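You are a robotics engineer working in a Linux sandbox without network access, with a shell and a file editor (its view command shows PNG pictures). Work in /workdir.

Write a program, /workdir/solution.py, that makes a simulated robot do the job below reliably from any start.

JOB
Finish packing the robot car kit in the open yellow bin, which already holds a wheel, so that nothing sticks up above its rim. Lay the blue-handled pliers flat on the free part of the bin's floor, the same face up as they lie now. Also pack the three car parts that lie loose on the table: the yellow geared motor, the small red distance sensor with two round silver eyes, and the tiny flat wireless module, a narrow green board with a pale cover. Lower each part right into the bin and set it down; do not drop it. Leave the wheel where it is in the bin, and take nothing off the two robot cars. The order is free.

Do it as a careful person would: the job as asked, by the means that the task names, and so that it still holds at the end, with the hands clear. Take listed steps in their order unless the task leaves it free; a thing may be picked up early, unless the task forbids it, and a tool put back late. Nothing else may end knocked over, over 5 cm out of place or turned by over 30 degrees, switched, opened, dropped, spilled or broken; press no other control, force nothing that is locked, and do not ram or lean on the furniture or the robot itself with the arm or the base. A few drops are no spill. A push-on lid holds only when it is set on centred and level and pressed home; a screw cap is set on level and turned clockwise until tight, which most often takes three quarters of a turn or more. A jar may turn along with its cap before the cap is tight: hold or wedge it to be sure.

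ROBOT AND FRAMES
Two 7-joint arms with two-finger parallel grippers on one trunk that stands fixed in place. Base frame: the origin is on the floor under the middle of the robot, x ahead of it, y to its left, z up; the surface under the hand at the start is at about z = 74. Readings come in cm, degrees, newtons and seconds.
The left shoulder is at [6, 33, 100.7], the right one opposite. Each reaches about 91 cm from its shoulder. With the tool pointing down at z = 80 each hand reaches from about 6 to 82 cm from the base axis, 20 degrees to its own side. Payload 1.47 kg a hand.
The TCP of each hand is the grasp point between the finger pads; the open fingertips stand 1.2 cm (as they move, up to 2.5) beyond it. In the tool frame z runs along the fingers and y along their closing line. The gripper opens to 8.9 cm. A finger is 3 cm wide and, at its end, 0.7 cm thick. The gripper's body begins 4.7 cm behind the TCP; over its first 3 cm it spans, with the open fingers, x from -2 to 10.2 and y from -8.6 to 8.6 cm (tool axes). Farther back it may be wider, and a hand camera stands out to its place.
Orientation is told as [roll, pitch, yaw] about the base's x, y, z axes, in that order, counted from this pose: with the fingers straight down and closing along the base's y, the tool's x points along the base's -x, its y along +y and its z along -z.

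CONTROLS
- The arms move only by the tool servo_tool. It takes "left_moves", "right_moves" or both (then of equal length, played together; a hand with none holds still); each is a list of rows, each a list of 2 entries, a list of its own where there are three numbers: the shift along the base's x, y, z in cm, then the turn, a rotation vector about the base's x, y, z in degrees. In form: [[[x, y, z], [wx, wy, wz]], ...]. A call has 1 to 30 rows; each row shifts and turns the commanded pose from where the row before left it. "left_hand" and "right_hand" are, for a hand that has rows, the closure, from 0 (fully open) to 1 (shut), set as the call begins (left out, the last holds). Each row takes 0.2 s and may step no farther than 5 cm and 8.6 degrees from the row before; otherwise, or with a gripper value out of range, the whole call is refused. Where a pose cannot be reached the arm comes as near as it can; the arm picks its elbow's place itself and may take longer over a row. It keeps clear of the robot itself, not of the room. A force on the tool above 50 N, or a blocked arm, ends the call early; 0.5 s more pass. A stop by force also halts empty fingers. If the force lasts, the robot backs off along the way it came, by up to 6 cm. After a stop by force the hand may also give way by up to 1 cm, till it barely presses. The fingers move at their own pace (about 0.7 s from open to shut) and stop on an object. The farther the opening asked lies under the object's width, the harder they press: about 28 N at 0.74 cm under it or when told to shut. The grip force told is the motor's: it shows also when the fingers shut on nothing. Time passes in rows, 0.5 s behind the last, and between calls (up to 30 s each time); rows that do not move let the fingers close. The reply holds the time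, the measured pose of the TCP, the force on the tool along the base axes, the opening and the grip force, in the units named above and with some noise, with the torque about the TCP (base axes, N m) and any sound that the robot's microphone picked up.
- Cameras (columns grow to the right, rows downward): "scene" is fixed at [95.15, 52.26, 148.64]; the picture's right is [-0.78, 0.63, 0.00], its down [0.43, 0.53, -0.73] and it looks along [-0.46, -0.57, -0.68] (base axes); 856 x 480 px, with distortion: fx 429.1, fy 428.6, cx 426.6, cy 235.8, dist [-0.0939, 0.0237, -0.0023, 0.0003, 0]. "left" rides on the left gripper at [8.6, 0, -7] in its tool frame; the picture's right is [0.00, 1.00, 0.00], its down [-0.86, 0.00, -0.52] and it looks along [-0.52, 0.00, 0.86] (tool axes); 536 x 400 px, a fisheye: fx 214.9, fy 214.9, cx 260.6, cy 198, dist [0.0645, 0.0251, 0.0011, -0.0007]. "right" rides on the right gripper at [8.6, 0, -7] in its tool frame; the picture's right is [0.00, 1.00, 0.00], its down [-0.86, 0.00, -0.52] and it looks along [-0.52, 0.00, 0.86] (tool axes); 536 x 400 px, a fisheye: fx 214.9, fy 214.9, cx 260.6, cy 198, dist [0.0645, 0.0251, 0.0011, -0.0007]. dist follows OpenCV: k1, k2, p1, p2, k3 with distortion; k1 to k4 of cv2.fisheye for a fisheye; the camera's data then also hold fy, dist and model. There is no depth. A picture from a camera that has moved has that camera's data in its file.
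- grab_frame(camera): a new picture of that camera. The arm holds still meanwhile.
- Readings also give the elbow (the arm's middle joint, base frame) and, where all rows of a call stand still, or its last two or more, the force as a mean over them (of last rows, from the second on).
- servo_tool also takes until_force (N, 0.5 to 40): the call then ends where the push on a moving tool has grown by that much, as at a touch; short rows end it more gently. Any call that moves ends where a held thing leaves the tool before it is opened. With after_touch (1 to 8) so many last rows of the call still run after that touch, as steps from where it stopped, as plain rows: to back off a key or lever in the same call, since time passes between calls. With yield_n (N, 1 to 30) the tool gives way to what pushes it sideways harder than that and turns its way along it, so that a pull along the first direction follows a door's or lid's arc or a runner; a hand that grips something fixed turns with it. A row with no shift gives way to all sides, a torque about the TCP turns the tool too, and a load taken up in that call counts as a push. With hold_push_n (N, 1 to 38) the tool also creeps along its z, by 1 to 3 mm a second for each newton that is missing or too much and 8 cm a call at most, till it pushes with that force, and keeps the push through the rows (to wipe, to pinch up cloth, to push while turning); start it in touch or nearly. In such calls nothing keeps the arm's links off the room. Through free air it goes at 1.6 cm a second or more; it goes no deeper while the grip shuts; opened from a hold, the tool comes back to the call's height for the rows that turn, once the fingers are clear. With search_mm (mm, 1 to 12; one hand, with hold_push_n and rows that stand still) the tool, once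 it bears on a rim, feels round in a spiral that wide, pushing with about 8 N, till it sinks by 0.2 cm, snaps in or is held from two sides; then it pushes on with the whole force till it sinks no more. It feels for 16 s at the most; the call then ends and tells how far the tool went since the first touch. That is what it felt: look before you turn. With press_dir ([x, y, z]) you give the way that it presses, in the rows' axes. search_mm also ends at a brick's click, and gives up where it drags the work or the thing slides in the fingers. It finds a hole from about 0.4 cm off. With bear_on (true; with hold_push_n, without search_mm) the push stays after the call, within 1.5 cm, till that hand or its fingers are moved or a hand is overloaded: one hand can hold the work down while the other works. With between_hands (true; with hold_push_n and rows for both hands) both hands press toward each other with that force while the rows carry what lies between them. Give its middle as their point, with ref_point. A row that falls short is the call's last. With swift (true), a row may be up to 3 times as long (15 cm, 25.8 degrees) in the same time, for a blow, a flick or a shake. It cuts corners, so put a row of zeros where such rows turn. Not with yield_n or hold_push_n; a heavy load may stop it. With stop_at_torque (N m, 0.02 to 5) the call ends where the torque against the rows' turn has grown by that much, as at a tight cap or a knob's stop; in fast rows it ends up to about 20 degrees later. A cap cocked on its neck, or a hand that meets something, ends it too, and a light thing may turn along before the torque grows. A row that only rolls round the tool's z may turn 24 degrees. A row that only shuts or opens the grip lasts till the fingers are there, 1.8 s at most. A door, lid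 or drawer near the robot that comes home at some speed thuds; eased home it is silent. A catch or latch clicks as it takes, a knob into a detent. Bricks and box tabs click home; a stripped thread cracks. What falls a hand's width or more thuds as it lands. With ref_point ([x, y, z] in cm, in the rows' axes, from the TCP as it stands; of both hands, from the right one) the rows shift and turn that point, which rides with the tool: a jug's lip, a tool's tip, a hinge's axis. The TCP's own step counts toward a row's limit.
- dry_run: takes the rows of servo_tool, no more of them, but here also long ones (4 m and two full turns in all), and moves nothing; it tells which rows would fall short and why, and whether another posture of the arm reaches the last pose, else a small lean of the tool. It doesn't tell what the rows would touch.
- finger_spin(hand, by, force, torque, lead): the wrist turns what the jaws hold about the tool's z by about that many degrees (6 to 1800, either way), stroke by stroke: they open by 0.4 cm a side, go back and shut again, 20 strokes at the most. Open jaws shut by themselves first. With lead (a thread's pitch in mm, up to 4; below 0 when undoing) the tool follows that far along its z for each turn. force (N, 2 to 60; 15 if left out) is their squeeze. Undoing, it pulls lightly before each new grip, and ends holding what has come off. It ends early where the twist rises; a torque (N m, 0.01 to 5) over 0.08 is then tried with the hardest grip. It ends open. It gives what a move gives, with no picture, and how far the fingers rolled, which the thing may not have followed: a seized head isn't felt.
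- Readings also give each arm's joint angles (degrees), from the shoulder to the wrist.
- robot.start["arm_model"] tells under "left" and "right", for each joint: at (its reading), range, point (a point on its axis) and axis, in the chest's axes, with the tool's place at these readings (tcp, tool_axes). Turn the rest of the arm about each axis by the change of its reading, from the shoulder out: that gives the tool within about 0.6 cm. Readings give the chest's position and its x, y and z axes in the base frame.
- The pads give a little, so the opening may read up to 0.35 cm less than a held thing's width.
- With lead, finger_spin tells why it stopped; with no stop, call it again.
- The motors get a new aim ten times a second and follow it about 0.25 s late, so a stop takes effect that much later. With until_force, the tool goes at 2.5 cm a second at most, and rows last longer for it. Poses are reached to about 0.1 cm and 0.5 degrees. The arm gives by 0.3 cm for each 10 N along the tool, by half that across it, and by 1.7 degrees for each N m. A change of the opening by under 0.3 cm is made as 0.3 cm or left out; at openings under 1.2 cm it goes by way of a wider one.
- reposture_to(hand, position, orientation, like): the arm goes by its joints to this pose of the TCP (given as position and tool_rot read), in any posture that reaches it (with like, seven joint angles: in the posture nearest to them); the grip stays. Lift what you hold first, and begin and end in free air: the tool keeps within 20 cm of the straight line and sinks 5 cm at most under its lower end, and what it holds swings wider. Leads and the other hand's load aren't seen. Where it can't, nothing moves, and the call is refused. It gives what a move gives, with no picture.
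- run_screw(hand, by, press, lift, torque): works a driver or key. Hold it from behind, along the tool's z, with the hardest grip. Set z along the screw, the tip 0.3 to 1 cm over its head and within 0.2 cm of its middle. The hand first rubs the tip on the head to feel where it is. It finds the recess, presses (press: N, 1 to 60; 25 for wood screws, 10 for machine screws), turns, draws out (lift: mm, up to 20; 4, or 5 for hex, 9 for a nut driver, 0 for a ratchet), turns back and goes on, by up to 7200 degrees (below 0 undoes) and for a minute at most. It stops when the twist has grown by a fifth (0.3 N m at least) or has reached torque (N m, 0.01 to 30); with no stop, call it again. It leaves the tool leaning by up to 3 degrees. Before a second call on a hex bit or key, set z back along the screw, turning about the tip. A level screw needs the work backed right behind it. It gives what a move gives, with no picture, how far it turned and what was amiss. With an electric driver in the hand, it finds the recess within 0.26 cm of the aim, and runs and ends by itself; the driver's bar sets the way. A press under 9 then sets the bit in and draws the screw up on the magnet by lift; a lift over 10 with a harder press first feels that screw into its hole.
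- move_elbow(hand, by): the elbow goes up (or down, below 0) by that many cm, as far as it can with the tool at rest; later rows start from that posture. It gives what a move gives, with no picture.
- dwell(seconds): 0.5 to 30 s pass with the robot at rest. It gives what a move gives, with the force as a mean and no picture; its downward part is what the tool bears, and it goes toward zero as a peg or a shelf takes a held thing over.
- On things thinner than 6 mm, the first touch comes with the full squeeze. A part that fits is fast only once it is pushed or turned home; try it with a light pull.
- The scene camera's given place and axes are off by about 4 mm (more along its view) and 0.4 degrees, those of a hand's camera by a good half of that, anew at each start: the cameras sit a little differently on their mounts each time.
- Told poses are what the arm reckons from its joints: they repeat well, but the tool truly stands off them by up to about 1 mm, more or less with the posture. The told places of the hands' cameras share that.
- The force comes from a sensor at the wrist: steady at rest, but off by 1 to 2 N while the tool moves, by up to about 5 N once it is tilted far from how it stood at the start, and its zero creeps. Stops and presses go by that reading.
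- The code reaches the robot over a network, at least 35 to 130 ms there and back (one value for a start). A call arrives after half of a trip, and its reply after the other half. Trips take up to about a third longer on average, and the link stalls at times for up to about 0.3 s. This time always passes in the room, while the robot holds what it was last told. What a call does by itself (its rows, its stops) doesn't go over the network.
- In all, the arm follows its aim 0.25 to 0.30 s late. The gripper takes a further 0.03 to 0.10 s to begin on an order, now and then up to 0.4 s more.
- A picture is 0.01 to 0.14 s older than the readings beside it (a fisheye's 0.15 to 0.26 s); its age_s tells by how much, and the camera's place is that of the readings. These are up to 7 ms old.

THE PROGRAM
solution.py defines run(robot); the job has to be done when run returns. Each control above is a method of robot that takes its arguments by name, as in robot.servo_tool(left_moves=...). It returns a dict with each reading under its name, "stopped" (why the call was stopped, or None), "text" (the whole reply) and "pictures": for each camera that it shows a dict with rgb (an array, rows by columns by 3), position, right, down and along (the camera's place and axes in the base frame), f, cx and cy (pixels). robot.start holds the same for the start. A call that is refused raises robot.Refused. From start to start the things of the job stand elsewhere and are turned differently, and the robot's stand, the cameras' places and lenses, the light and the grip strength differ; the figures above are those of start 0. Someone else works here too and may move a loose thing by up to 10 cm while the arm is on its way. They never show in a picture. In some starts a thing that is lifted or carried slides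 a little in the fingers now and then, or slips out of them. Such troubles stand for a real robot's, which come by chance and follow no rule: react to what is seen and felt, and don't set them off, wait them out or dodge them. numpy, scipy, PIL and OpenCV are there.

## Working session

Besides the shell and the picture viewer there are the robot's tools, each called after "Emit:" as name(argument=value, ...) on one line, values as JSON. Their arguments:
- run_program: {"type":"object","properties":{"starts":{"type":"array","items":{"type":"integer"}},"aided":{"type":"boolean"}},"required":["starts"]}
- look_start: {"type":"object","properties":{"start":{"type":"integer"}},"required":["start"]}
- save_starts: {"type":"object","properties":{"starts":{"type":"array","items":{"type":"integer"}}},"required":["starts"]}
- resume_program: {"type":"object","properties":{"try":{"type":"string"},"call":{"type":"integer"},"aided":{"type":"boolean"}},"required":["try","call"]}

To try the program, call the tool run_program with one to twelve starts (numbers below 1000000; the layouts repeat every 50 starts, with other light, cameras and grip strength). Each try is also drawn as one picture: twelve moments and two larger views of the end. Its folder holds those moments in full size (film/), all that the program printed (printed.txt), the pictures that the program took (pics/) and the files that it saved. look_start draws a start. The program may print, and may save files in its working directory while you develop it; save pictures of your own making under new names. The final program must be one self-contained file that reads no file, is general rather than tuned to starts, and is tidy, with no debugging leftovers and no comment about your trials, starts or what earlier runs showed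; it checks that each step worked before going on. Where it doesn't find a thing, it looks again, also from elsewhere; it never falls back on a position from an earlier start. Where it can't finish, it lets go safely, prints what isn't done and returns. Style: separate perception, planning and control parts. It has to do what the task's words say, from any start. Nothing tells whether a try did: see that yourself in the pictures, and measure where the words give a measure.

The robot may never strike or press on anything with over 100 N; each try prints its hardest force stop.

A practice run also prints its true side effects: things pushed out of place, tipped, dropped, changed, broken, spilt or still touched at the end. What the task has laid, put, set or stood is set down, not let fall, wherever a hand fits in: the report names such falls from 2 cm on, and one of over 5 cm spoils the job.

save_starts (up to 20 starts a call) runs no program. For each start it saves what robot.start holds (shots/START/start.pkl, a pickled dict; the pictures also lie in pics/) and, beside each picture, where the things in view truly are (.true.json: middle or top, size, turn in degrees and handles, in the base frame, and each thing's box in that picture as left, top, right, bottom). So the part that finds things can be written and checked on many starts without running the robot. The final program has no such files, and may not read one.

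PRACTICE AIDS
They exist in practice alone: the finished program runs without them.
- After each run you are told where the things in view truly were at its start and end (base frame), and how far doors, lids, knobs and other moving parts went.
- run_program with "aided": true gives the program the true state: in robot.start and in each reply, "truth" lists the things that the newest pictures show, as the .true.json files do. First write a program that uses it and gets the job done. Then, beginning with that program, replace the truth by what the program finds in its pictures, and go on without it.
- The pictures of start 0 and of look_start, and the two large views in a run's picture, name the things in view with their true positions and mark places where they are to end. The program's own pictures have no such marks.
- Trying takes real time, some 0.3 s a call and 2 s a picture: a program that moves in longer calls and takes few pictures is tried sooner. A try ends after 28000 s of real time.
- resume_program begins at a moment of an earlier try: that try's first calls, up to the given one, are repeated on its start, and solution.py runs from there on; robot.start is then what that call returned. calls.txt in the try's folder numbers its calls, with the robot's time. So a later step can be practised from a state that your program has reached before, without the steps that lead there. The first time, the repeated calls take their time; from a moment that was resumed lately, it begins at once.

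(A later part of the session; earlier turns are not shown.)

```bash
cd /workdir && grep -n "class ShadeMatcher" -A150 src/d_match.py
```

```text
234:class ShadeMatcher(Matcher):
235-    """Suggests where the module may lie in deep shade: only its pattern of dark, pale and dark stands out there.
236-
237-    Other things show that pattern too, so more views have to agree on a pose.
238-    """
239-    WITNESSES = 4
240-
241-    def __init__(self):
242-        blocks = [replace(part, colour="pale" if part.colour == "white" else "dark") for part in MODULE.blocks]
243-        super().__init__(replace(MODULE, blocks=blocks, mark=Mark("dark", [(-1.35, 0, 0)], (0.4, 4.0))))
244-
245-    def layers(self, view):
246-        return view.evenly_lit
247-
248-    def hints(self, views, allowed):
249-        poses = [sighting.pose for sighting in self.search(views, allowed)[:4]]
250-        return poses + [Pose(pose.position, turn(180) @ pose.axes) for pose in poses]
251-
252-
253-class BinMatcher(Matcher):
254-    """Finds a thing on the bin's yellow floor. The motor's own yellow is only a little brighter and stronger."""
255-    LEVEL = TABLE_Z + FLOOR_HEIGHT
256-    WEIGHTS = {"rim": 1.5, "halo": 0.0, "yellow": 2.5}
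257-
258-    def layers(self, view):
259-        return view.evenly_lit
260-
261-    def fit(self, name, colour, bare):
262-        """In the bin's shade all colours are weaker, and those of small parts blur into yellow."""
263-        light, red, blue = colour[..., 0], colour[..., 1], colour[..., 2]
264-        if name == "rim":
265-            return ramp(-blue, 0.2, 0.5) * (ramp(-blue, 1.2, 0.9) if self.kind is MOTOR else 1)
266-        if name == "yellow":
267-            return ramp(-blue, 0.9, 1.2) * ramp(light, -0.2, 0.05)
268-        if name == "blue":
269-            return ramp(blue - red, -0.1, 0.3)
270-        if name == "green":
271-            return ramp(red, 0.08, -0.08) * ramp(blue, 0.0, -0.2)
272-        if name == "red":
273-            return ramp(red, 0.13, 0.25) * ramp(blue, -0.65, -0.4)
274-        if name == "dark":
275-            return ramp(light, 0.05, -0.3) * ramp(blue, -0.7, -0.4)
276-        grey = ramp(blue, -0.6, -0.3) * ramp(blue - red, 0.2, 0.05)
277-        return grey * ramp(light, -0.2 if name == "white" else -1.0, 0.0)
278-
```

```bash
cd /workdir && sed -n 1,233p src/d_match.py
```

```text
def ramp(value, low, high):
    return np.clip((value - low) / (high - low), 0.0, 1.0)


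def likeness(name, colour):
    """How well colours (light, red minus green, blue minus green; logs, relative to the ground) fit a name."""
    light, red, blue = colour[..., 0], colour[..., 1], colour[..., 2]
    if name == "blue":
        return ramp(blue - red, 0.12, 0.55) * ramp(blue, 0.05, 0.2)
    if name == "yellow":
        return ramp(-blue, 0.3, 1.1) * ramp(red, 0.6, 0.4)
    if name == "red":
        return ramp(red, 0.08, 0.45) * ramp(blue, -0.45, -0.2)
    if name == "green":
        return ramp(-red, 0.04, 0.35) * ramp(blue, 0.05, -0.08) * ramp(light, 0.0, -0.3)
    grey = ramp(np.maximum(np.abs(red), np.abs(blue)), 0.45, 0.12)
    if name == "dark":
        return ramp(light, -0.1, -0.7) * (0.3 + 0.7 * grey)
    if name == "metal":
        return grey
    if name == "white":
        return grey * ramp(light, -0.2, 0.2)
    return grey * ramp(light, -0.6, -0.1)


@dataclass
class Sighting:
    """Where a thing is and how well the pictures bear that out; a score of 0 stands for a mere guess."""
    kind: Kind
    pose: Pose
    score: float


class Matcher:
    """Finds one kind of thing on the table by laying its outline, as each camera would see it, over the pictures."""
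    LEVEL = TABLE_Z
    WITNESSES = 2
    WEIGHTS = {"rim": 2.0, "halo": 0.7, "metal": 0.7}

    def __init__(self, kind):
        self.kind = kind
        self.outlines = {}

    def layers(self, view):
        return view.layers

    def fit(self, name, colour, bare):
        """How well colours, and whether they are the bare table's, suit the part of the outline with that name."""
        if name == "halo":
            return 0.12 + 0.88 * bare
        if name == "rim":
            return (1 - likeness(self.kind.mark.colour, colour)) * likeness("pale", colour)
        return likeness(name, colour) * (1 - 0.9 * bare)

    def credit(self, parts):
        """A factor on the score, from the colours at all parts of the outline together."""
        return 1.0

    def outline(self, direction):
        """The points seen along a direction in the thing's frame, by colour, with a rim and a halo around them."""
        key = tuple(np.round(6 * direction / np.linalg.norm(direction)).astype(int))
        if key not in self.outlines:
            self.outlines[key] = self.cast(np.array(key) / np.linalg.norm(key) + [1e-4, 2e-4, 3e-4])
        return self.outlines[key]

    def cast(self, direction):
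        kind = self.kind
        first = np.array([1.0, 0, 0]) - direction * direction[0]
        first /= np.linalg.norm(first)
        plane = np.array([first, np.cross(direction, first)])
        spans = np.abs(kind.points(20.0) @ plane.T).max(0) + 1.8
        across = [steps(-span, span, kind.grain) for span in spans]
        origins = lattice(*across) @ plane
        depths = []
        for part in kind.blocks:
            start, run = part.pose.inverse().apply(origins), direction @ part.pose.axes
            ends = np.array([(-part.half - start) / run, (part.half - start) / run])
            enter, leave = ends.min(0).max(1), ends.max(0).min(1)
            depths.append(np.where(enter < leave, enter, np.inf))
        depth = np.min(depths, axis=0)
        colours = np.array([part.colour for part in kind.blocks])[np.argmin(depths, axis=0)]
        hit = np.isfinite(depth)
        missed = ~hit.reshape(len(across[0]), -1)
        apart, nearest = ndimage.distance_transform_edt(missed, kind.grain, return_indices=True)
        apart, depth = apart.ravel(), depth.reshape(apart.shape)[tuple(nearest)].ravel()
        surface = origins + depth[:, None] * direction
        groups = {"rim": surface[~hit & (apart < 3.1 * kind.grain)],
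                  "halo": surface[(apart > 1.3) & (apart < 1.7)][::3]}
        groups.update({name: surface[hit & (colours == name)] for name in sorted(set(colours[hit]))})
        return {name: points for name, points in groups.items() if len(points) > 3}

    def scores(self, view, poses, thinning=1):
        """The fit (0 to 1) of nearly alike poses in one view, and the share of the thing that is in sight."""
        groups = self.outline((poses[0].position - view.pose.position) @ poses[0].axes)
        groups = {name: points[::thinning if len(points) > 12 * thinning else 1] for name, points in groups.items()}
        points = np.vstack(list(groups.values())) @ np.array([pose.axes.T for pose in poses])
        values = sample(self.layers(view), view.pixels(points + np.array([pose.position for pose in poses])[:, None]))
        ends = np.cumsum([len(group) for group in groups.values()])
        parts = dict(zip(groups, np.split(values, ends[:-1], axis=1)))
        grey = (parts["rim"][..., 3] > 0.99) * (likeness("metal", parts["rim"]) + 0.01) + 1e-6
        ground = np.average(parts["rim"][..., 0], axis=1, weights=grey)
        total = np.full(len(poses), 0.0 if self.kind.mark.colour in groups else -3.0)
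        weights = [self.WEIGHTS.get(name, 1.0) for name in parts]
        for (name, part), weight in zip(parts.items(), weights):
            fit = self.fit(name, part[..., :3] - np.outer(ground, [1, 0, 0])[:, None], np.maximum(part[..., 3] - 1, 0))
            seen = part[..., 3] > 0.99
            total += weight * np.log(((fit * seen).sum(1) + 0.3) / (seen.sum(1) + 1.0))
        in_sight = (values[:, ends[1]:, 3] > 0.99).mean(1)
        return np.exp(total / sum(weights)) * ramp(in_sight, 0.1, 0.55) * self.credit(parts), in_sight

    def seeds(self, view):
        """Where patches like the thing's mark are seen."""
        mark = self.kind.mark
        mask = (self.fit(mark.colour, self.layers(view), 0.0) > 0.45) & view.visible & (view.rays[..., 2] < -0.3)
        count, labels, stats, _ = cv2.connectedComponentsWithStats(mask.astype(np.uint8))
        if count < 2:
            return []
        places = view.ground(mask, self.LEVEL - TABLE_Z - self.kind.points(20.0)[:, 2].min())
        sizes = stats[1:, cv2.CC_STAT_AREA]
        middles = np.array([np.bincount(labels[mask], axis)[1:] for axis in places.T]).T / sizes[:, None]
        ranges = np.linalg.norm(middles - view.pose.position, axis=1)
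        areas = sizes * (ranges / view.camera.focal[0]) ** 2
        return middles[(areas > mark.area[0]) & (areas < mark.area[1]) & (ranges < 48) & (sizes > 5)]

    def guess(self, view, seed):
        """The best coarse pose in each way of lying that puts the thing's mark on the seed."""
        kind = self.kind
        shifts = lattice(*[np.array([-2.5, 0, 2.5]) * kind.grain] * 2, [0])
        found = []
        for roll in kind.rolls:
            level = kind.resting(0, 0, 0, roll, self.LEVEL)
            best = (0.0, None)
            for yaw in range(0, 360, 10 if kind is PLIERS else 20):
                axes = turn(yaw) @ level.axes
                poses = [Pose((seed - axes @ key + shift) * [1, 1, 0] + level.position, axes)
                         for key in self.kind.mark.points for shift in shifts]
                scores = self.scores(view, poses, thinning=5)[0]
                if scores.max() > best[0]:
                    best = (scores.max(), poses[int(np.argmax(scores))])
            found.append(Sighting(kind, best[1], best[0]))
        return found

    def best_views(self, views, pose):
        """The views that bear a pose out best, among those that have it in sight."""
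        rated = []
        for view in views:
            if np.linalg.norm(view.pose.position - pose.position) < 50:
                (score,), (seen,) = self.scores(view, [pose], thinning=2)
                if seen > 0.55:
                    rated.append((score * (0.7 + 0.3 * seen), view))
        return [view for _, view in sorted(rated, key=lambda item: -item[0])[:self.WITNESSES]]

    def refine(self, views, pose):
        """Shift and turn a pose on its level until it fits the views best."""
        moves = lattice([0, -1, 1], [0, -1, 1], [0, -1, 1])
        swing = np.degrees(1.5 / self.kind.points(20.0)[:, 0].max())
        for step in (0.3, 0.15, 0.07, 0.03):
            for _ in range(6):
                poses = [Pose(pose.position + [x, y, 0], turn(swing * yaw) @ pose.axes) for x, y, yaw in moves * step]
                scores = np.mean([self.scores(view, poses)[0] for view in views], axis=0)
                pose = poses[int(np.argmax(scores))]
                if np.argmax(scores) == 0:
                    break
        return Sighting(self.kind, pose, float(scores.max()))

    def search(self, views, allowed, hints=()):
        """Sightings at allowed places, best first. Hinted poses are tried even where the thing's mark does not show."""
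        guesses = [guess for view in views for seed in self.seeds(view) if allowed(seed)
                   for guess in self.guess(view, seed) if guess.score > 0.3]
        guesses += [Sighting(self.kind, pose, 1.0) for pose in hints]
        found, tried = [], []
        for guess in sorted(guesses, key=lambda item: -item.score):
            if len(tried) >= 12 + len(hints) or any(alike(guess.pose, other) for other in tried):
                continue
            tried.append(guess.pose)
            chosen = self.best_views(views, guess.pose)
            if len(chosen) >= min(len(views), self.WITNESSES - 1):
                found.append(self.refine(chosen, guess.pose))
        return sorted(found, key=lambda item: -item.score)

    def comb(self, views, rough):
        """Sightings close to a rough pose, at any turn. Each pose is rated by the views that suit it best."""
        rated = []
        for yaw in range(0, 360, 12):
            poses = [Pose(rough.position + shift, turn(yaw) @ rough.axes)
                     for shift in lattice(*[steps(-1.5, 1.5, 0.3)] * 2, [0])]
            scores = np.sort([self.scores(view, poses, thinning=2)[0] for view in views
                              if np.linalg.norm(view.pose.position - rough.position) < 50], axis=0)
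            scores = scores[-self.WITNESSES:].mean(0)
            rated.append((scores.max(), poses[int(np.argmax(scores))]))
        rated.sort(key=lambda item: -item[0])
        return self.search(views, lambda place: False, [pose for _, pose in rated[:4]])


def distinct_poses(sightings):
    """The poses of the sightings, in order, without those that lie close to an earlier one."""
    poses = []
    for sighting in sightings:
        if not any(alike(sighting.pose, pose, 4.5, ANY_ANGLE) for pose in poses):
            poses.append(sighting.pose)
    return poses


def handle_pose(view, pliers, side):
    """The pliers' pose swung about their hinge until the handle on that side lies where the view shows it."""
    def opened(swing):
        return pliers @ Pose(HINGE, turn(-side * swing)) @ Pose(-HINGE, np.eye(3))

    handle, swings = lattice(steps(-6.5, -1, 0.5), [2.0 * side], [0.4]), steps(-6, 36, 1)
    points = np.array([opened(swing).apply(handle) for swing in swings])
    fits = likeness("blue", sample(view.colour, view.pixels(points))).mean(1)
    swing = swings[fits >= 0.85 * fits.max()].mean()
    return opened(swing) if fits.max() > 0.4 and swing > 4 else pliers


class ModuleMatcher(Matcher):
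    """The module may lie behind red wires, and spots on other boards look much like it."""

    def layers(self, view):
        return view.past_wires

    def credit(self, parts):
        """Each of its parts is in sight, its cover stands out from its dark end, and no more green lies around it."""
        if len(parts) < 5:
            return 0.0
        in_sight = np.min([(part[..., 3] > 0.99).mean(1) for part in parts.values()], axis=0)
        contrast = np.median(parts["white"][..., 0], axis=1) - np.percentile(parts["dark"][..., 0], 30, axis=1)
        around = np.hstack([parts["rim"], parts["halo"]])
        green = ((around[..., 1] < -0.05) & (around[..., 2] < -0.03)).mean(1)
        return ramp(in_sight, -0.3, 0.4) * ramp(contrast, 0.05, 0.5) * ramp(green, 0.5, 0.1)
```

```bash
cd /workdir && sed -n 1,330p src/h_control.py
```

```text
# ======================================================================================================
# Control
# ======================================================================================================

class Setback(Exception):
    """A step did not work out and has to be tried afresh."""


class DeadEnd(Setback):
    """A setback that trying again will not mend."""


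class Link:
    """The robot and its newest readings."""

    def __init__(self, robot):
        self.robot = robot
        self.readings = robot.start

    def call(self, control, **arguments):
        try:
            self.readings = getattr(self.robot, control)(**arguments)
        except self.robot.Refused as refusal:
            raise Setback(f"{control} was refused: {refusal}") from refusal
        return self.readings["stopped"]


class Arm:
    """One arm with its gripper, its camera and what it holds."""
    STILL = [[0.0, 0.0, 0.0], [0.0, 0.0, 0.0]]
    CREEP = 0.08

    def __init__(self, link, name):
        self.link, self.name = link, name
        self.kinematics = Kinematics(link.robot.start, name)
        self.first_picture = (link.robot.start["pictures"][name], self.pose, self.opening)
        self.camera = Camera(*self.first_picture[:2])
        self.side = np.sign(self.kinematics.shoulder[1])
        self.load = None

    def reading(self, key):
        return np.array(self.link.readings[f"{self.name}_{key}"], float)

    @property
    def pose(self):
        return Pose(self.reading("position"), tool_axes(*self.reading("tool_rot")[::-1]))

    @property
    def joints(self):
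        return np.radians(self.reading("joint angles"))

    @property
    def opening(self):
        return float(np.clip(self.reading("grip_width"), 0.0, FULL_OPENING))

    @property
    def points(self):
        return self.load.points if self.load else hand_points(round(self.opening, 1))

    def call(self, control, **arguments):
        """Use a control and make sure that the load is still there afterwards."""
        stopped = self.link.call(control, **arguments)
        if self.load and stopped:
            self.link.call("dwell", seconds=0.8)
        if self.load and self.opening < 0.25:
            self.load = None
            raise Setback("it slipped out of the fingers")
        return stopped

    def servo(self, rows, **options):
        for first in range(0, len(rows), 30):
            stopped = self.call("servo_tool", **{f"{self.name}_moves": rows[first:first + 30]}, **options)
            if stopped:
                return stopped
        return None

    def follow(self, poses, **options):
        """Go through closely spaced poses; tells why the move was cut short, if it was."""
        rows = [[(b.position - a.position).tolist(),
                 Rotation.from_matrix(b.axes @ a.axes.T).as_rotvec(degrees=True).tolist()]
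                for a, b in zip([self.pose] + poses, poses)]
        return self.servo(rows, **options)

    def travel(self, poses, **options):
        """Go through closely spaced poses and check that the tool got to the last."""
        stopped = self.follow(poses, **options)
        if not stopped and not alike(self.pose, poses[-1], 0.25, 1.2) and alike(self.pose, poses[-1], 3.0, 15.0):
            stopped = self.follow(blend(self.pose, poses[-1], 1.0), **options)
        if stopped or not alike(self.pose, poses[-1], 0.5, 2.5):
            raise Setback(stopped or "the tool did not get to its pose")

    def move(self, pose, spacing=3.5, **options):
        self.travel(blend(self.pose, pose, spacing), **options)

    def swing(self, pose):
        """Go to a pose high above the table by the joints, ending with the elbow up."""
        joints = self.kinematics.solve(pose)
        if joints is None:
            raise Setback("a pose is out of reach")
        stopped = self.call("reposture_to", hand=self.name, position=pose.position.tolist(),
                            orientation=tool_angles(pose.axes)[::-1].tolist(), like=np.degrees(joints).tolist())
        if stopped:
            raise Setback(stopped)

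    def set_opening(self, opening):
        self.servo([self.STILL] * 2, **{f"{self.name}_hand": float(np.clip(1 - opening / FULL_OPENING, 0, 1))})

    def release(self, play):
        """Open the fingers by a little and return where that leaves the thing."""
        sighting, self.load = self.load.sighting(self.pose), None
        self.set_opening(self.opening + play)
        return sighting

    def feel_down(self, depth, force):
        """Creep down until something is touched; tells whether it was."""
        rows = [[[0.0, 0.0, -self.CREEP], [0.0, 0.0, 0.0]]] * int(np.ceil(depth / self.CREEP))
        return self.servo(rows, until_force=force) is not None

    def picture(self):
        self.call("dwell", seconds=0.5)
        return self.link.robot.grab_frame(camera=self.name)["pictures"][self.name], self.pose, self.opening

    def look(self):
        return View(self.camera, *self.picture())

    def parking(self):
        return Pose(np.array([28.0, 45.0 * self.side, SAFE_Z + 10]), tool_axes(120 * self.side))


class Team:
    """Both arms. One at a time works over the table while the other waits at the side."""

    def __init__(self, robot):
        self.link = Link(robot)
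        self.arms = {name: Arm(self.link, name) for name in ("left", "right")}
        self.active = None
        self.scene = None

    def rise(self, arm):
        """Take the hand up to where it can swing freely; where the arm gets no farther, with the tool set upright."""
        if lowest(arm.pose, arm.points) > SAFE_Z - 0.6:
            return
        obstacles = self.scene and self.scene.obstacle_field()
        top = obstacles and way_up(arm.kinematics, obstacles, arm.pose, arm.points, SAFE_Z)
        try:
            arm.move(top or at_height(arm.pose, arm.points, SAFE_Z))
        except Setback:
            escape = obstacles and upright_escape(obstacles, arm.pose, arm.points, arm.parking().position)
            if not escape:
                raise
            arm.travel(escape)

    def park(self, arm):
        if not alike(arm.pose, arm.parking(), 2.0):
            self.rise(arm)
            arm.swing(arm.parking())

    def withdraw(self):
        for arm in self.arms.values():
            try:
                self.park(arm)
            except Setback as setback:
                print(f"The {arm.name} hand did not get clear: {setback}")

    def bring(self, arm, pose, opening):
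        """Bring an empty hand to a pose high above the table."""
        for other in self.arms.values():
            if other is not arm:
                self.park(other)
        self.active = arm
        self.rise(arm)
        if abs(arm.opening - opening) > 0.3:
            arm.set_opening(opening)
        arm.swing(pose)

    def picture_from(self, arm, place, tilts):
        """A picture with the camera high above the table, or None where the arm cannot get there."""
        pose = viewpoint(arm.kinematics, arm.camera.mount, np.r_[place[:2], TABLE_Z], tilts)
        if pose is None:
            return None
        try:
            self.bring(arm, pose, FULL_OPENING)
        except Setback:
            return None
        return arm.picture()

    def low_picture_from(self, arm, poses):
        """A picture from the first of some poses low over the table that there is room for, or None."""
        way = low_viewpoint(arm.kinematics, self.scene.obstacle_field(), poses)
        if way is None:
            return None
        try:
            self.bring(arm, way[0], NARROW_OPENING)
            arm.move(way[1])
        except Setback:
            return None
        return arm.picture()

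    def nearest_arm(self, place):
        return min(self.arms.values(),
                   key=lambda arm: np.linalg.norm(place - arm.kinematics.shoulder) - 8 * (arm is self.active))


class Scout:
    """Takes the pictures and keeps the scene up to date."""
    SEEN = 0.48
    GLIMPSED = 0.45
    SEEN_IN_BIN = 0.42

    def __init__(self, team):
        self.team = team
        self.matchers = {kind: (ModuleMatcher if kind is MODULE else Matcher)(kind) for kind in KINDS}
        self.bin_matchers = {kind: BinMatcher(kind) for kind in KINDS}
        self.scene = None

    def sweep(self, arm, shift=0.0):
        """Pictures of this arm's half of the table."""
        for x, y in ((42, 37), (63, 37), (84, 37), (84, 12), (63, 12), (42, 12)):
            picture = self.team.picture_from(arm, [x, (y + shift) * arm.side], (15, 0, 31) if x < 50 else (31, 40))
            if picture is not None:
                yield picture

    def first_views(self, arm):
        """Views of this arm's half of the table, whose pictures also serve to calibrate its camera."""
        pictures = [arm.first_picture, *self.sweep(arm)]
        arm.camera.calibrate([picture for picture, _, _ in pictures])
        return [View(arm.camera, *picture) for picture in pictures]

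    def survey(self):
        """Find the bin and the things, and map the free room."""
        arms = self.team.arms.values()
        views = [view for arm in arms for view in self.first_views(arm)]
        bin_pose = find_bin(views)
        for shift in (-8.0, 8.0):
            if bin_pose is None:
                views = [view for arm in arms for view in self.look_over(arm, shift)]
                bin_pose = find_bin(views)
        if bin_pose is None:
            raise DeadEnd("the bin is not to be seen")
        self.scene = self.team.scene = Scene(bin_pose, find_wheel(views, bin_pose))
        for kind in KINDS:
            self.note(self.sightings(kind, views), kind.sure)
        for view in views:
            self.map(view)

    def sightings(self, kind, views, expected=None, in_shade=False):
        """Where on the table the views may show a thing, best first; in the bin, if it is expected there."""
        in_bin = expected and self.scene.in_bin(expected.position)
        matcher = (self.bin_matchers if in_bin else self.matchers)[kind]

        def allowed(place):
            if in_bin:
                return self.scene.on_bin_floor(place)
            return not self.scene.in_bin(place) and (not expected or np.linalg.norm(place - expected.position) < 16)

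        if expected:
            x, y, yaw = *expected.position[:2], bearing(expected.axes[:, 0])
            return matcher.search(views, allowed, [kind.resting(x, y, yaw, roll, matcher.LEVEL) for roll in kind.rolls])
        hints = ShadeMatcher().hints(views, allowed) if in_shade and kind is MODULE else []
        return matcher.search(views, allowed, hints)

    def note(self, sightings, least):
        """Enter the best of the sightings in the scene if it scores high enough; tells whether it did."""
        if not sightings or sightings[0].score < least:
            return False
        self.scene.loose[sightings[0].kind] = sightings[0]
        return True

    def recognise(self, kind, views, expected):
        """Enter a thing if the views show it about where it is expected or, beyond doubt, a little way off."""
        def near(sighting):
            return alike(sighting.pose, expected, 3.0, ANY_ANGLE)

        found = [sighting for sighting in self.sightings(kind, views, expected)
                 if near(sighting) or sighting.score >= kind.sure]
        found.sort(key=lambda sighting: -sighting.score - 0.1 * near(sighting) - 0.06 * alike(sighting.pose, expected))
        return self.note(found, self.SEEN)

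    def map(self, view):
        in_sight = [sighting for kind, sighting in self.scene.loose.items()
                    if self.matchers[kind].scores(view, [sighting.pose])[0][0] > 0.4]
        self.scene.clutter.carve(view, in_sight, self.scene.bin_pose)

    def look_over(self, arm, shift=0.0):
        return (View(arm.camera, *picture) for picture in self.sweep(arm, shift))

    def look_into_bin(self):
        """Views from above the bin, one at a time."""
        for offset in ((0, -4), (0, 4), (0, -11), (6, -2)):
            picture = self.team.picture_from(self.team.active, self.scene.bin_pose.apply([*offset, 0]), (31, 15, 0))
            if picture is not None:
                yield View(self.team.active.camera, *picture)

    def mapped(self, arm, pictures):
        """Views from those of an arm's pictures that could be taken, each entered in the map as it comes."""
        for picture in filter(None, pictures):
            view = View(arm.camera, *picture)
            self.map(view)
            yield view

    def look_around(self, place):
        """Views from above and about a place, one at a time."""
        arm = self.team.nearest_arm(place)
        axes = turn(bearing(place - arm.kinematics.shoulder))
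        offsets = ((0, 0), (6, 9), (6, -9), (-10, 8), (-10, -8), (12, 0))
        return self.mapped(arm, (self.team.picture_from(arm, place + axes @ [*offset, 0], (31, 45, 15, 0))
                                 for offset in offsets))

    def look_low(self, places):
        """Views from low over those of the places where there is room, one at a time."""
        for place in places:
            arm = self.team.nearest_arm(place)
            poses = slanting_poses(arm.kinematics, arm.camera.mount, np.r_[place[:2], TABLE_Z])
            yield from self.mapped(arm, [self.team.low_picture_from(arm, poses)])

    def look_level(self, place):
        """Views of a place from just over the table, which show the hollows under the clutter."""
        arm = self.team.nearest_arm(place)
        pictures = (self.team.low_picture_from(arm, grazing_poses(arm.camera.mount, place, course))
                    for course in (-30, 0, 30))
        return list(self.mapped(arm, pictures))

    def look_closely(self, place):
        """Low views of a place from the sides that face the robot."""
        axes = turn(bearing(place - self.team.nearest_arm(place).kinematics.shoulder))
        offsets = ((-15, 0), (-11, 8), (-11, -8), (-9, 0), (-5, 5), (-5, -5))
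        return self.look_low(place + axes @ [*offset, 0] for offset in offsets)
```

```bash
cd /workdir && sed -n 330,590p src/h_control.py
```

```text
    def look_past(self, place):
        """Low views of a place past the clutter that may hide it."""
        return self.look_low(open_sides(self.scene.clutter.distances(self.scene.bin_pose), place))

    def look_under(self):
        """Low views of the edges of the tall clutter, which may hide something."""
        places = lattice(steps(40, -40, 10), steps(50, 80, 10), [TABLE_Z])[:, [1, 0, 2]]
        return self.look_low(places[self.scene.clutter.distances(self.scene.bin_pose)(places + [14, 0, 8]) < 1.0])

    def search_edges(self, kind, views):
        """Add views under the clutter's edges and of the likeliest places; tells whether a thing turns up in them."""
        views += self.look_under()
        sightings = self.sightings(kind, views, in_shade=True)
        if self.note(sightings, kind.sure):
            return True
        for pose in distinct_poses(sightings)[:3]:
            views += itertools.islice(self.look_past(pose.position), 3)
        return self.note(self.sightings(kind, views, in_shade=True), 0.95 * kind.sure)

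    def search_hollows(self, views):
        """Look for the flat module deep under the clutter, where it shows as little more than a shadow."""
        obstacles = self.scene.clutter.distances(self.scene.bin_pose)
        grazing = [view for place in clutter_fronts(obstacles) for view in self.look_level(place)]
        shadows = ShadeMatcher().search(grazing, lambda place: obstacles(np.r_[place[:2], TABLE_Z + 6]) < 1.5)
        views, found = views + grazing, []
        for pose in distinct_poses(shadows)[:4]:
            views += itertools.islice(self.look_past(pose.position), 5)
            found = sorted(found + self.matchers[MODULE].comb(views, pose), key=lambda sighting: -sighting.score)
            if self.note(found, 0.95 * MODULE.sure):
                return True
        return self.note(found, self.GLIMPSED)

    def locate(self, kind):
        """Look for a thing until sure of it: where it was last, all over the table, and under the clutter."""
        last = self.scene.loose.get(kind)
        if last and last.score:
            return
        views = []
        for look in (self.look_around, self.look_past) if last else ():
            views += itertools.islice(look(last.pose.position), 3)
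            if views and self.recognise(kind, views, last.pose):
                return
        for arm in sorted(self.team.arms.values(), key=lambda arm: arm is not self.team.active):
            views += self.look_over(arm)
            if self.note(self.sightings(kind, views), kind.sure):
                return
        if not (self.search_edges(kind, views) or kind is MODULE and self.search_hollows(views)):
            raise DeadEnd("it is not to be seen")

    def watch(self, place):
        """A function that tells how far the clutter about a place has been pushed since the start."""
        robot = self.team.link.robot
        watch = Watch(robot.start["pictures"]["scene"], self.scene, place)
        return lambda: watch.shift(robot.grab_frame(camera="scene")["pictures"]["scene"])

    @staticmethod
    def look_at_load(arm):
        """A view of the held thing, and where that should be. Pliers that hang open would catch on things."""
        view, carried, free_side = arm.look(), arm.load.sighting(arm.pose), arm.load.site.free_side
        if free_side and not alike(handle_pose(view, carried.pose, free_side[1]), carried.pose, np.inf, 10.0):
            raise Setback("they have swung open")
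        return view, carried

    def measure_load(self, arm):
        """Correct the place of the held thing in the fingers from a picture over the table."""
        view, carried = self.look_at_load(arm)
        found = self.matchers[carried.kind].refine([view], carried.pose)
        if found.score > self.SEEN:
            arm.load = replace(arm.load, held=arm.pose.inverse() @ found.pose)

    def measure_over_bin(self, arm):
        """Measure the bin afresh from just above it, and the held thing too if it has clearly slid."""
        view, carried = self.look_at_load(arm)
        bin_pose = refit_bin(view, self.scene.bin_pose, carried)
        if bin_pose is None:
            raise Setback("the bin is not where it was")
        self.scene.bin_pose = bin_pose
        found = self.bin_matchers[carried.kind].refine([view], carried.pose)
        slide = found.pose.position - carried.pose.position
        if found.score > 0.65 and np.linalg.norm(slide) > 0.9:
            arm.load = replace(arm.load, held=arm.pose.inverse() @ carried.pose.shifted(slide))

    def see_in_bin(self, kind, views):
        """Enter where in the bin the views show a thing; tells whether they do."""
        scene = self.scene
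        expected = scene.bin_pose @ scene.packed[kind] if kind in scene.packed else scene.bin_pose
        found = self.sightings(kind, views, expected)
        if not found or found[0].score < self.SEEN_IN_BIN:
            return False
        scene.packed[kind] = scene.bin_pose.inverse() @ found[0].pose
        return True

    def confirm(self, kind):
        """Look into the bin for a thing that has left the hand, and note what has to be taken up again."""
        scene, views = self.scene, []
        scene.loose.pop(kind, None)
        for view in self.look_into_bin():
            views.append(view)
            if self.see_in_bin(kind, views):
                for other in [other for other in scene.packed if other is not kind]:
                    self.see_in_bin(other, views)
                if kind is PLIERS and not scene.lies_clear(kind):
                    scene.loose[kind] = Sighting(kind, scene.bin_pose @ scene.packed[kind], 1.0)
                return
        if kind in scene.packed:
            if self.note(self.sightings(kind, list(self.look_over(self.team.active))), kind.sure):
                del scene.packed[kind]
            else:
                print(f"{kind.name}: it was set down in the bin, but is not to be seen there")


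class Packer:
    """Handles one thing at a time: picks it up, carries it and sets it down."""
    TRIES = 6
    RAKE_TRIES = 10
    STIR = 0.2
    HARMLESS_PUSH = 1.3

    def __init__(self, team, scout):
        self.team, self.scout, self.scene = team, scout, scout.scene
        self.shunned = {kind: [] for kind in KINDS}
        self.strokes = []

    @property
    def chains(self):
        return {name: arm.kinematics for name, arm in self.team.arms.items()}

    def plan(self, kind):
        """Plan a pick, looking at the thing's surroundings from more sides while they seem tight; None if they are."""
        self.scout.locate(kind)
        place = self.scene.loose[kind].pose.position
        from_above, from_low = self.scout.look_around(place), self.scout.look_closely(place)
        for views, bearable in ((from_above, 1.2), (from_above, 1.2), (from_low, 4.0), (from_low, 4.0), ((), np.inf)):
            plan = plan_pick(self.scene, self.scene.loose[kind], self.chains, self.team.active.name, self.shunned[kind])
            if plan is not None and plan.strain + (plan.target is None) * REGRASP_COST <= bearable:
                return plan
            list(itertools.islice(views, 3))
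        return None

    def close_in(self, arm, plan):
        """Bring the hand to the stand-off and return the thing's pose as seen from there."""
        grasp, kind = plan.grasp, plan.grasp.kind
        expected = self.scene.loose[kind].pose
        self.team.bring(arm, plan.entry, grasp.opening)
        arm.move(grasp.approach(expected)[0])
        view = arm.look()
        self.scene.guess(kind, expected)
        seen = self.scout.recognise(kind, [view], expected)
        thing = self.scene.loose[kind].pose
        if grasp.site.free_side:
            thing, expected = (handle_pose(view, pose, -grasp.site.free_side[1]) for pose in (thing, expected))
        if not seen or not alike(thing, expected, 1.5, 15.0):
            raise Setback("it does not lie as it did")
        self.scout.map(view)
        if grasp_room(grasp, thing, self.scene.obstacle_field(kind)) < 0.1:
            raise Setback("the hand has no room there")
        return thing

    def pinch(self, arm, grasp, thing):
        """Go down until the fingertips touch the surface, then close on the thing and lift it a little.

        The pliers are heavy for one handle, so that is taken as deep as can be.
        """
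        approach, tool = grasp.approach(thing), grasp.tool_pose(thing)
        try:
            arm.move(approach[0])
            arm.move(approach[-1], 0.5, until_force=5.0)
            touched = arm.feel_down(LAST_DESCENT + 1.0, 2.5)
            if not touched or arm.pose.position[2] > tool.position[2] + 0.3:
                raise Setback("the fingertips did not meet the surface where it should be")
            growth = (tip_reach(grasp.site.width) - tip_reach(grasp.opening)) * -tool.axes[2, 2]
            arm.servo([[[0.0, 0.0, max(growth, 0.0) + TIP_GAP * (grasp.kind is not PLIERS)], [0.0, 0.0, 0.0]]])
            arm.set_opening(0.0)
            if abs(arm.opening - grasp.site.width) > 0.55:
                raise Setback(f"the fingers closed to {arm.opening:.1f} cm")
        except Setback:
            self.scene.guess(grasp.kind, thing)
            arm.set_opening(max(grasp.opening, arm.opening + RELEASE_PLAY))
            arm.travel(through([arm.pose, arm.pose.shifted(UP * LAST_DESCENT), approach[0]], 1.0))
            raise
        load = grasp.load(thing)
        held = arm.pose.inverse() @ tool @ load.held
        arm.load = replace(load, held=held.shifted([0, -held.apply(grasp.site.point)[1], 0]), width=arm.opening)
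        del self.scene.loose[grasp.kind]
        self.scene.packed.pop(grasp.kind, None)
        raised = arm.pose.shifted(UP * 0.4)
        arm.travel(through([arm.pose, raised, lift_off(self.scene.obstacle_field(), arm.load, raised)], 1.0))

    def carry(self, arm, goal):
        poses = plan_carry(self.scene, arm.kinematics, arm.load, arm.pose, arm.joints, goal)
        if poses is not None:
            arm.travel(poses)
            return
        top = way_up(arm.kinematics, self.scene.obstacle_field(), goal, arm.points, SAFE_Z)
        if top is None:
            raise Setback("there is no clear way to carry it")
        self.team.rise(arm)
        arm.swing(top)
        if arm.load.site.free_side:
            arm.travel(through([arm.pose, arm.load.cradled(top), top]))
        arm.move(goal, 3.0)

    def lower(self, arm, pose, depth):
        """Lower the load until it bears on something. If that is not near the pose, take it up again."""
        start = arm.pose
        touched = (arm.follow(blend(start, pose.shifted(UP * 1.2), 0.5), until_force=5.0)
                   or arm.feel_down(1.2 + depth, 3.0))
        if touched and arm.pose.position[2] < pose.position[2] + 1.3:
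            return True
        arm.move(start, 2.0)
        return False

    def stow(self, arm, plan):
        """Carry the load into the bin, set it down and take the hand out."""
        self.carry(arm, over_bin(self.scene.bin_pose @ plan.target, arm.points))
        shunned = []
        for _ in range(3):
            self.scout.measure_over_bin(arm)
            target = plan_set_down(self.scene, arm.kinematics, arm.load, arm.pose, plan.level, shunned)
            if target is None:
                break
            pose = self.scene.bin_pose @ target
            if not alike(arm.pose, over_bin(pose, arm.points), 3.0, 20.0):
                self.carry(arm, over_bin(pose, arm.points))
            arm.move(over_bin(pose, arm.points))
            if self.lower(arm, pose, plan.level + 0.8):
                sighting = arm.release(RELEASE_PLAY)
                self.scene.packed[sighting.kind] = self.scene.bin_pose.inverse() @ sighting.pose
                arm.move(over_bin(arm.pose, arm.points), 1.0)
                return
            shunned.append(target)
        raise Setback("it could not be set down in the bin")

    def put_on_table(self, arm, tools, suits=None):
        """Set the load down at an open place near one of the given tool poses, where it can be taken anew."""
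        pose = open_place(self.scene, arm.kinematics, arm.load, tools, suits)
        if pose is None:
            raise Setback("there is no open place for it")
        self.carry(arm, pose.shifted(UP * 4.0))
        if not self.lower(arm, pose, 1.2):
            raise Setback("it did not come to rest on the table")
        sighting = arm.release(1.0 if arm.load.kind is PLIERS else 2.0)
        self.scene.guess(sighting.kind, sighting.pose)
        arm.move(arm.pose.shifted(UP * 0.5 - arm.pose.axes[:, 2] * STAND_OFF), 2.0)

    def let_go(self, arm, tool):
        """Get rid of the load without letting it fall: on the open table, turned about as it lay or as it is held now,
        else on whatever is below."""
        turned = turn(tool_angles(arm.pose.axes)[0] - tool_angles(tool.axes)[0]) @ tool.axes
        for near in (tool, Pose(arm.pose.position, turned)):
            if arm.load:
                with contextlib.suppress(Setback):
                    self.put_on_table(arm, swung(near))
        if arm.load:
            start = arm.pose
            arm.follow(blend(start, at_height(start, arm.points, TABLE_Z - 1.0), 0.3), until_force=3.0)
            arm.release(RELEASE_PLAY)
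            arm.move(start, 2.0)

    def go_gently(self, arm, poses, low_poses, place):
```

```bash
cd /workdir && sed -n 670,800p src/h_control.py; cat dev/rv.py; cat dev/ed.py; cat try.sh build.sh; ls dev
```

```text
            self.handle(plan, lay)

    def make_room(self, kind):
        """A plan to pick a thing up. While the hand has no room at it, it is raked out with the pliers."""
        for _ in range(self.RAKE_TRIES):
            plan = self.plan(kind)
            if plan is not None:
                return plan
            pushed = self.scout.watch(self.scene.loose[kind].pose.position)
            if kind is PLIERS or PLIERS in self.scene.packed or pushed() > self.HARMLESS_PUSH + 1.0:
                break
            self.pack_neighbours(kind)
            self.scout.locate(PLIERS)
            sighting = self.scene.loose[kind]
            self.scout.look_level(sighting.pose.position)
            pick, stroke = plan_rake(self.scene, sighting, self.chains, self.shunned[PLIERS], self.strokes)
            if pick is None:
                break
            if pick.entry is None or not self.handle(pick, functools.partial(self.rake, stroke=stroke)):
                self.lay_ready(pick, stroke.course)
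        raise DeadEnd("there is no room for the hand at it")

    def pack(self, kind):
        self.take(self.make_room(kind))
        return self.scene.done(kind)

    def persist(self, step, kind):
        """Repeat a step until it tells that it is done, or the thing is packed."""
        for _ in range(self.TRIES):
            try:
                if self.scene.done(kind) or step(kind):
                    return
            except Setback as setback:
                print(f"{kind.name}: {setback}")
                if isinstance(setback, DeadEnd):
                    return

    def pack_all(self):
        """The pliers may be needed as a rake, so the parts that go in after them are checked for room first."""
        for kind in KINDS[KINDS.index(PLIERS) + 1:]:
            self.persist(self.make_room, kind)
        for kind in KINDS:
            self.persist(self.pack, kind)


def run(robot):
    team = Team(robot)
    scout = Scout(team)
    try:
        scout.survey()
        Packer(team, scout).pack_all()
    except Setback as setback:
        print(f"Stopped: {setback}")
    team.withdraw()
    left = [kind.name for kind in KINDS if not (scout.scene and scout.scene.done(kind))]
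    print("Not done: " + ", ".join(left) if left else "Everything is packed.")
import sys; sys.path.insert(0,'/workdir/dev'); sys.path.insert(0,'/workdir')
import numpy as np, cv2, glob, pickle, time
from cam import tile
import sol
from sol import *
np.set_printoptions(precision=2, suppress=True, linewidth=170)
class Run:
    def __init__(s,name):
        s.dir=sorted(glob.glob('/workdir/runs/%s*'%name))[0]; s.files=sorted(glob.glob(s.dir+'/v*.pkl')); s.C={}
        P=[]
        for f in s.files[:14]:
            p=pickle.load(open(f,'rb'))
            if p['stage']=='survey': P.append(p)
        for h in('left','right'):
            Q=[p for p in P if p['hand']==h]
            s.C[h]=Camera(Q[0],Pose(*Q[0]['tool'])); s.C[h].calibrate(Q)
            if hasattr(s.C[h],'balance'): s.C[h].balance([(p,Pose(*p['tool']),p['w']) for p in Q])
    def raw(s,i): return pickle.load(open(s.files[i],'rb'))
    def view(s,i):
        p=s.raw(i); v=View(s.C[p['hand']],p,Pose(*p['tool']),p['w']); v.rgb=p['rgb']; v.w=p['w']; v.stage=p['stage']
        v.truth={t['name']:t for t in p['truth'] or []}; return v
    def stages(s): return [(i,s.raw(i)['stage']) for i in range(len(s.files))]
def bgr(v): return np.ascontiguousarray(v.rgb[...,::-1])
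def dots(im,v,pts,col=(255,0,255),z=1):
    for q in v.pixels(pts): cv2.circle(im,tuple((q*z).round().astype(int)),0,col,-1)
    return im
def save(ims,cols=2,name='a'):
    while len(ims)%cols: ims.append(ims[0]*0)
    cv2.imwrite('/workdir/pics/%s.png'%name,np.vstack([np.hstack(ims[i:i+cols]) for i in range(0,len(ims),cols)]))
from data import truepose, show
def parts(M,v,pose,on_table=True):
    g=M.outline((pose.position-v.pose.position)@pose.axes); out=[]
    for n,p in g.items():
        c=sample(v.layers,v.pixels(pose.apply(p)))
        out.append('%s %s bare %.2f fit %.2f'%(n,np.median(c[:,:3],0),np.maximum(c[:,3]-1,0).mean(),likeness(n if n not in('rim','halo') else 'pale',c).mean()))
    return '\n   '.join(out)
KN={k.name:k for k in KINDS}
def carried(R,i,v):
    l=R.raw(i)['load']; return l and Sighting(KN[l['kind']],v.tool@Pose(*l['held']),1)
def truebin(v):
    t=v.truth['parts bin']; return flat_pose(*t['centre'][:2],t['yaw']) if 'centre' in t else flat_pose(*t['top'][:2],t['yaw'])
import gzip
def load_scene(path):
    d=pickle.load(gzip.open(glob.glob('/workdir/runs/'+path)[0],'rb'))
    sc=Scene(Pose(*d['bin']),d['wheel']); c=sc.clutter
    c.solid=np.unpackbits(d['solid'])[:c.solid.size].reshape(c.solid.shape).astype(bool); c.table=d['table']
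    sc.loose={KN[k]:Sighting(KN[k],Pose(*v),1) for k,v in d['loose'].items()}
    sc.packed={KN[k]:Pose(*v) for k,v in d['packed'].items()}
    K={h:Kinematics(d['start'],h) for h in('left','right')}
    r=d['readings']
    tools={h:Pose(np.array(r[h+'_position']),tool_axes(*r[h+'_tool_rot'][::-1])) for h in K}
    joints={h:np.radians(r[h+'_joint angles']) for h in K}
    loads={h:Load(KN[l[0]],KN[l[0]].sites[l[1]],Pose(*l[2]),l[3],l[4]) for h,l in d['loads'].items()}
    return sc,K,tools,joints,loads
class FakeTeam: pass
def rebuild(name,last=None,kinds=(MODULE,),poses=None):
    R=Run(name); S=R.stages(); sv=[R.view(i) for i,s in S if s=='survey']
    sc=Scout(FakeTeam()); b=find_bin(sv); sc.scene=Scene(b,find_wheel(sv,b))
    for k in KINDS: sc.note(sc.sightings(k,sv),k.sure)
    for k,p in (poses or {}).items(): sc.scene.loose[k]=Sighting(k,p,1)
    for v in sv: sc.map(v)
    for k in KINDS:
        if k not in kinds and k is not SENSOR: sc.scene.loose.pop(k,None)
    for i,s in S:
        if s in('plan','search') and (last is None or i<=last): sc.map(R.view(i))
    return sc.scene,R
def sub(f,a,b):
    if '/' not in f: 
        import glob; f=glob.glob('/workdir/src/%s_*'%f)[0]
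    s=open(f).read(); assert s.count(a)==1,(f,a[:60],s.count(a)); open(f,'w').write(s.replace(a,b))
def between(f,a,b,new):
    """replace from a (inclusive) up to b (exclusive)"""
    if '/' not in f: 
        import glob; f=glob.glob('/workdir/src/%s_*'%f)[0]
    s=open(f).read(); assert s.count(a)==1,(f,a[:60],s.count(a)); i=s.index(a); j=len(s) if b is None else s.index(b,i+1)
    open(f,'w').write(s[:i]+new+s[j:])
#!/bin/bash
cd /workdir; ./build.sh; cat dev/sol.py dev/hooks.py > solution.py; python3 -c "import solution"
#!/bin/bash
cd /workdir; export LC_ALL=C; cat src/[a-z]*_*.py > ${1:-dev/sol.py}
__pycache__
base.py
cam.py
data.py
e1.py
e10.py
e2.py
e3.py
e4.py
e5.py
e6.py
e7.py
e8.py
e9.py
ed.py
fit.py
hid.py
hid2.py
hid3.py
hid4.py
hid5.py
hid6.py
hid7.py
hooks.py
inject.py
l.sh
lg.py
lg.sh
o1.txt
o2.txt
rk
rk.py
rk2.py
rk3.py
rk4.py
rk5.py
rk6.py
rk7.py
rk_cache.py
rv.py
sol.py
surv.py
t37.py
t37b.py
t44.py
t_158.py
t_25.py
t_26.py
t_28.py
t_bin.py
t_bin2.py
t_binparts.py
t_binstat.py
t_c.py
t_c2.py
t_c3.py
t_c4.py
t_c5.py
t_carry.py
t_crop.py
t_d.py
t_d2.py
t_dist.py
t_e.py
t_find.py
t_firm.py
t_gape.py
t_gape2.py
t_hard.py
t_hard2.py
t_hard3.py
t_hard4.py
t_hold.py
t_inbin.py
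t_load.py
t_loop.py
t_loop2.py
t_m.py
t_map.py
t_map2.py
t_mot.py
t_names.py
t_nose.py
t_order.py
t_plan.py
t_r3.py
t_r4.py
t_r5.py
t_r6.py
t_r7.py
t_r8.py
t_rake.py
t_rake2.py
t_rake3.py
t_see.py
t_shade.py
t_shade2.py
t_shade3.py
t_space.py
t_stat.py
t_tex.py
t_v.py
t_watch.py
t_wire.py
t_wire2.py
t_wire3.py
t_x.py
t_y.py
t_y2.py
t_y3.py
t_y4.py
t_y5.py
t_z.py
t_z2.py
t_z3.py
t_z4.py
t_z5.py
t_z6.py
t_z7.py
tidy1.py
wires.npy
x_esc.py
x_fan.py
x_low.py
x_pull.py
x_pull2.py
x_pull3.py
x_rake.py
x_sag.py
x_slide.py
x_stop.py
```

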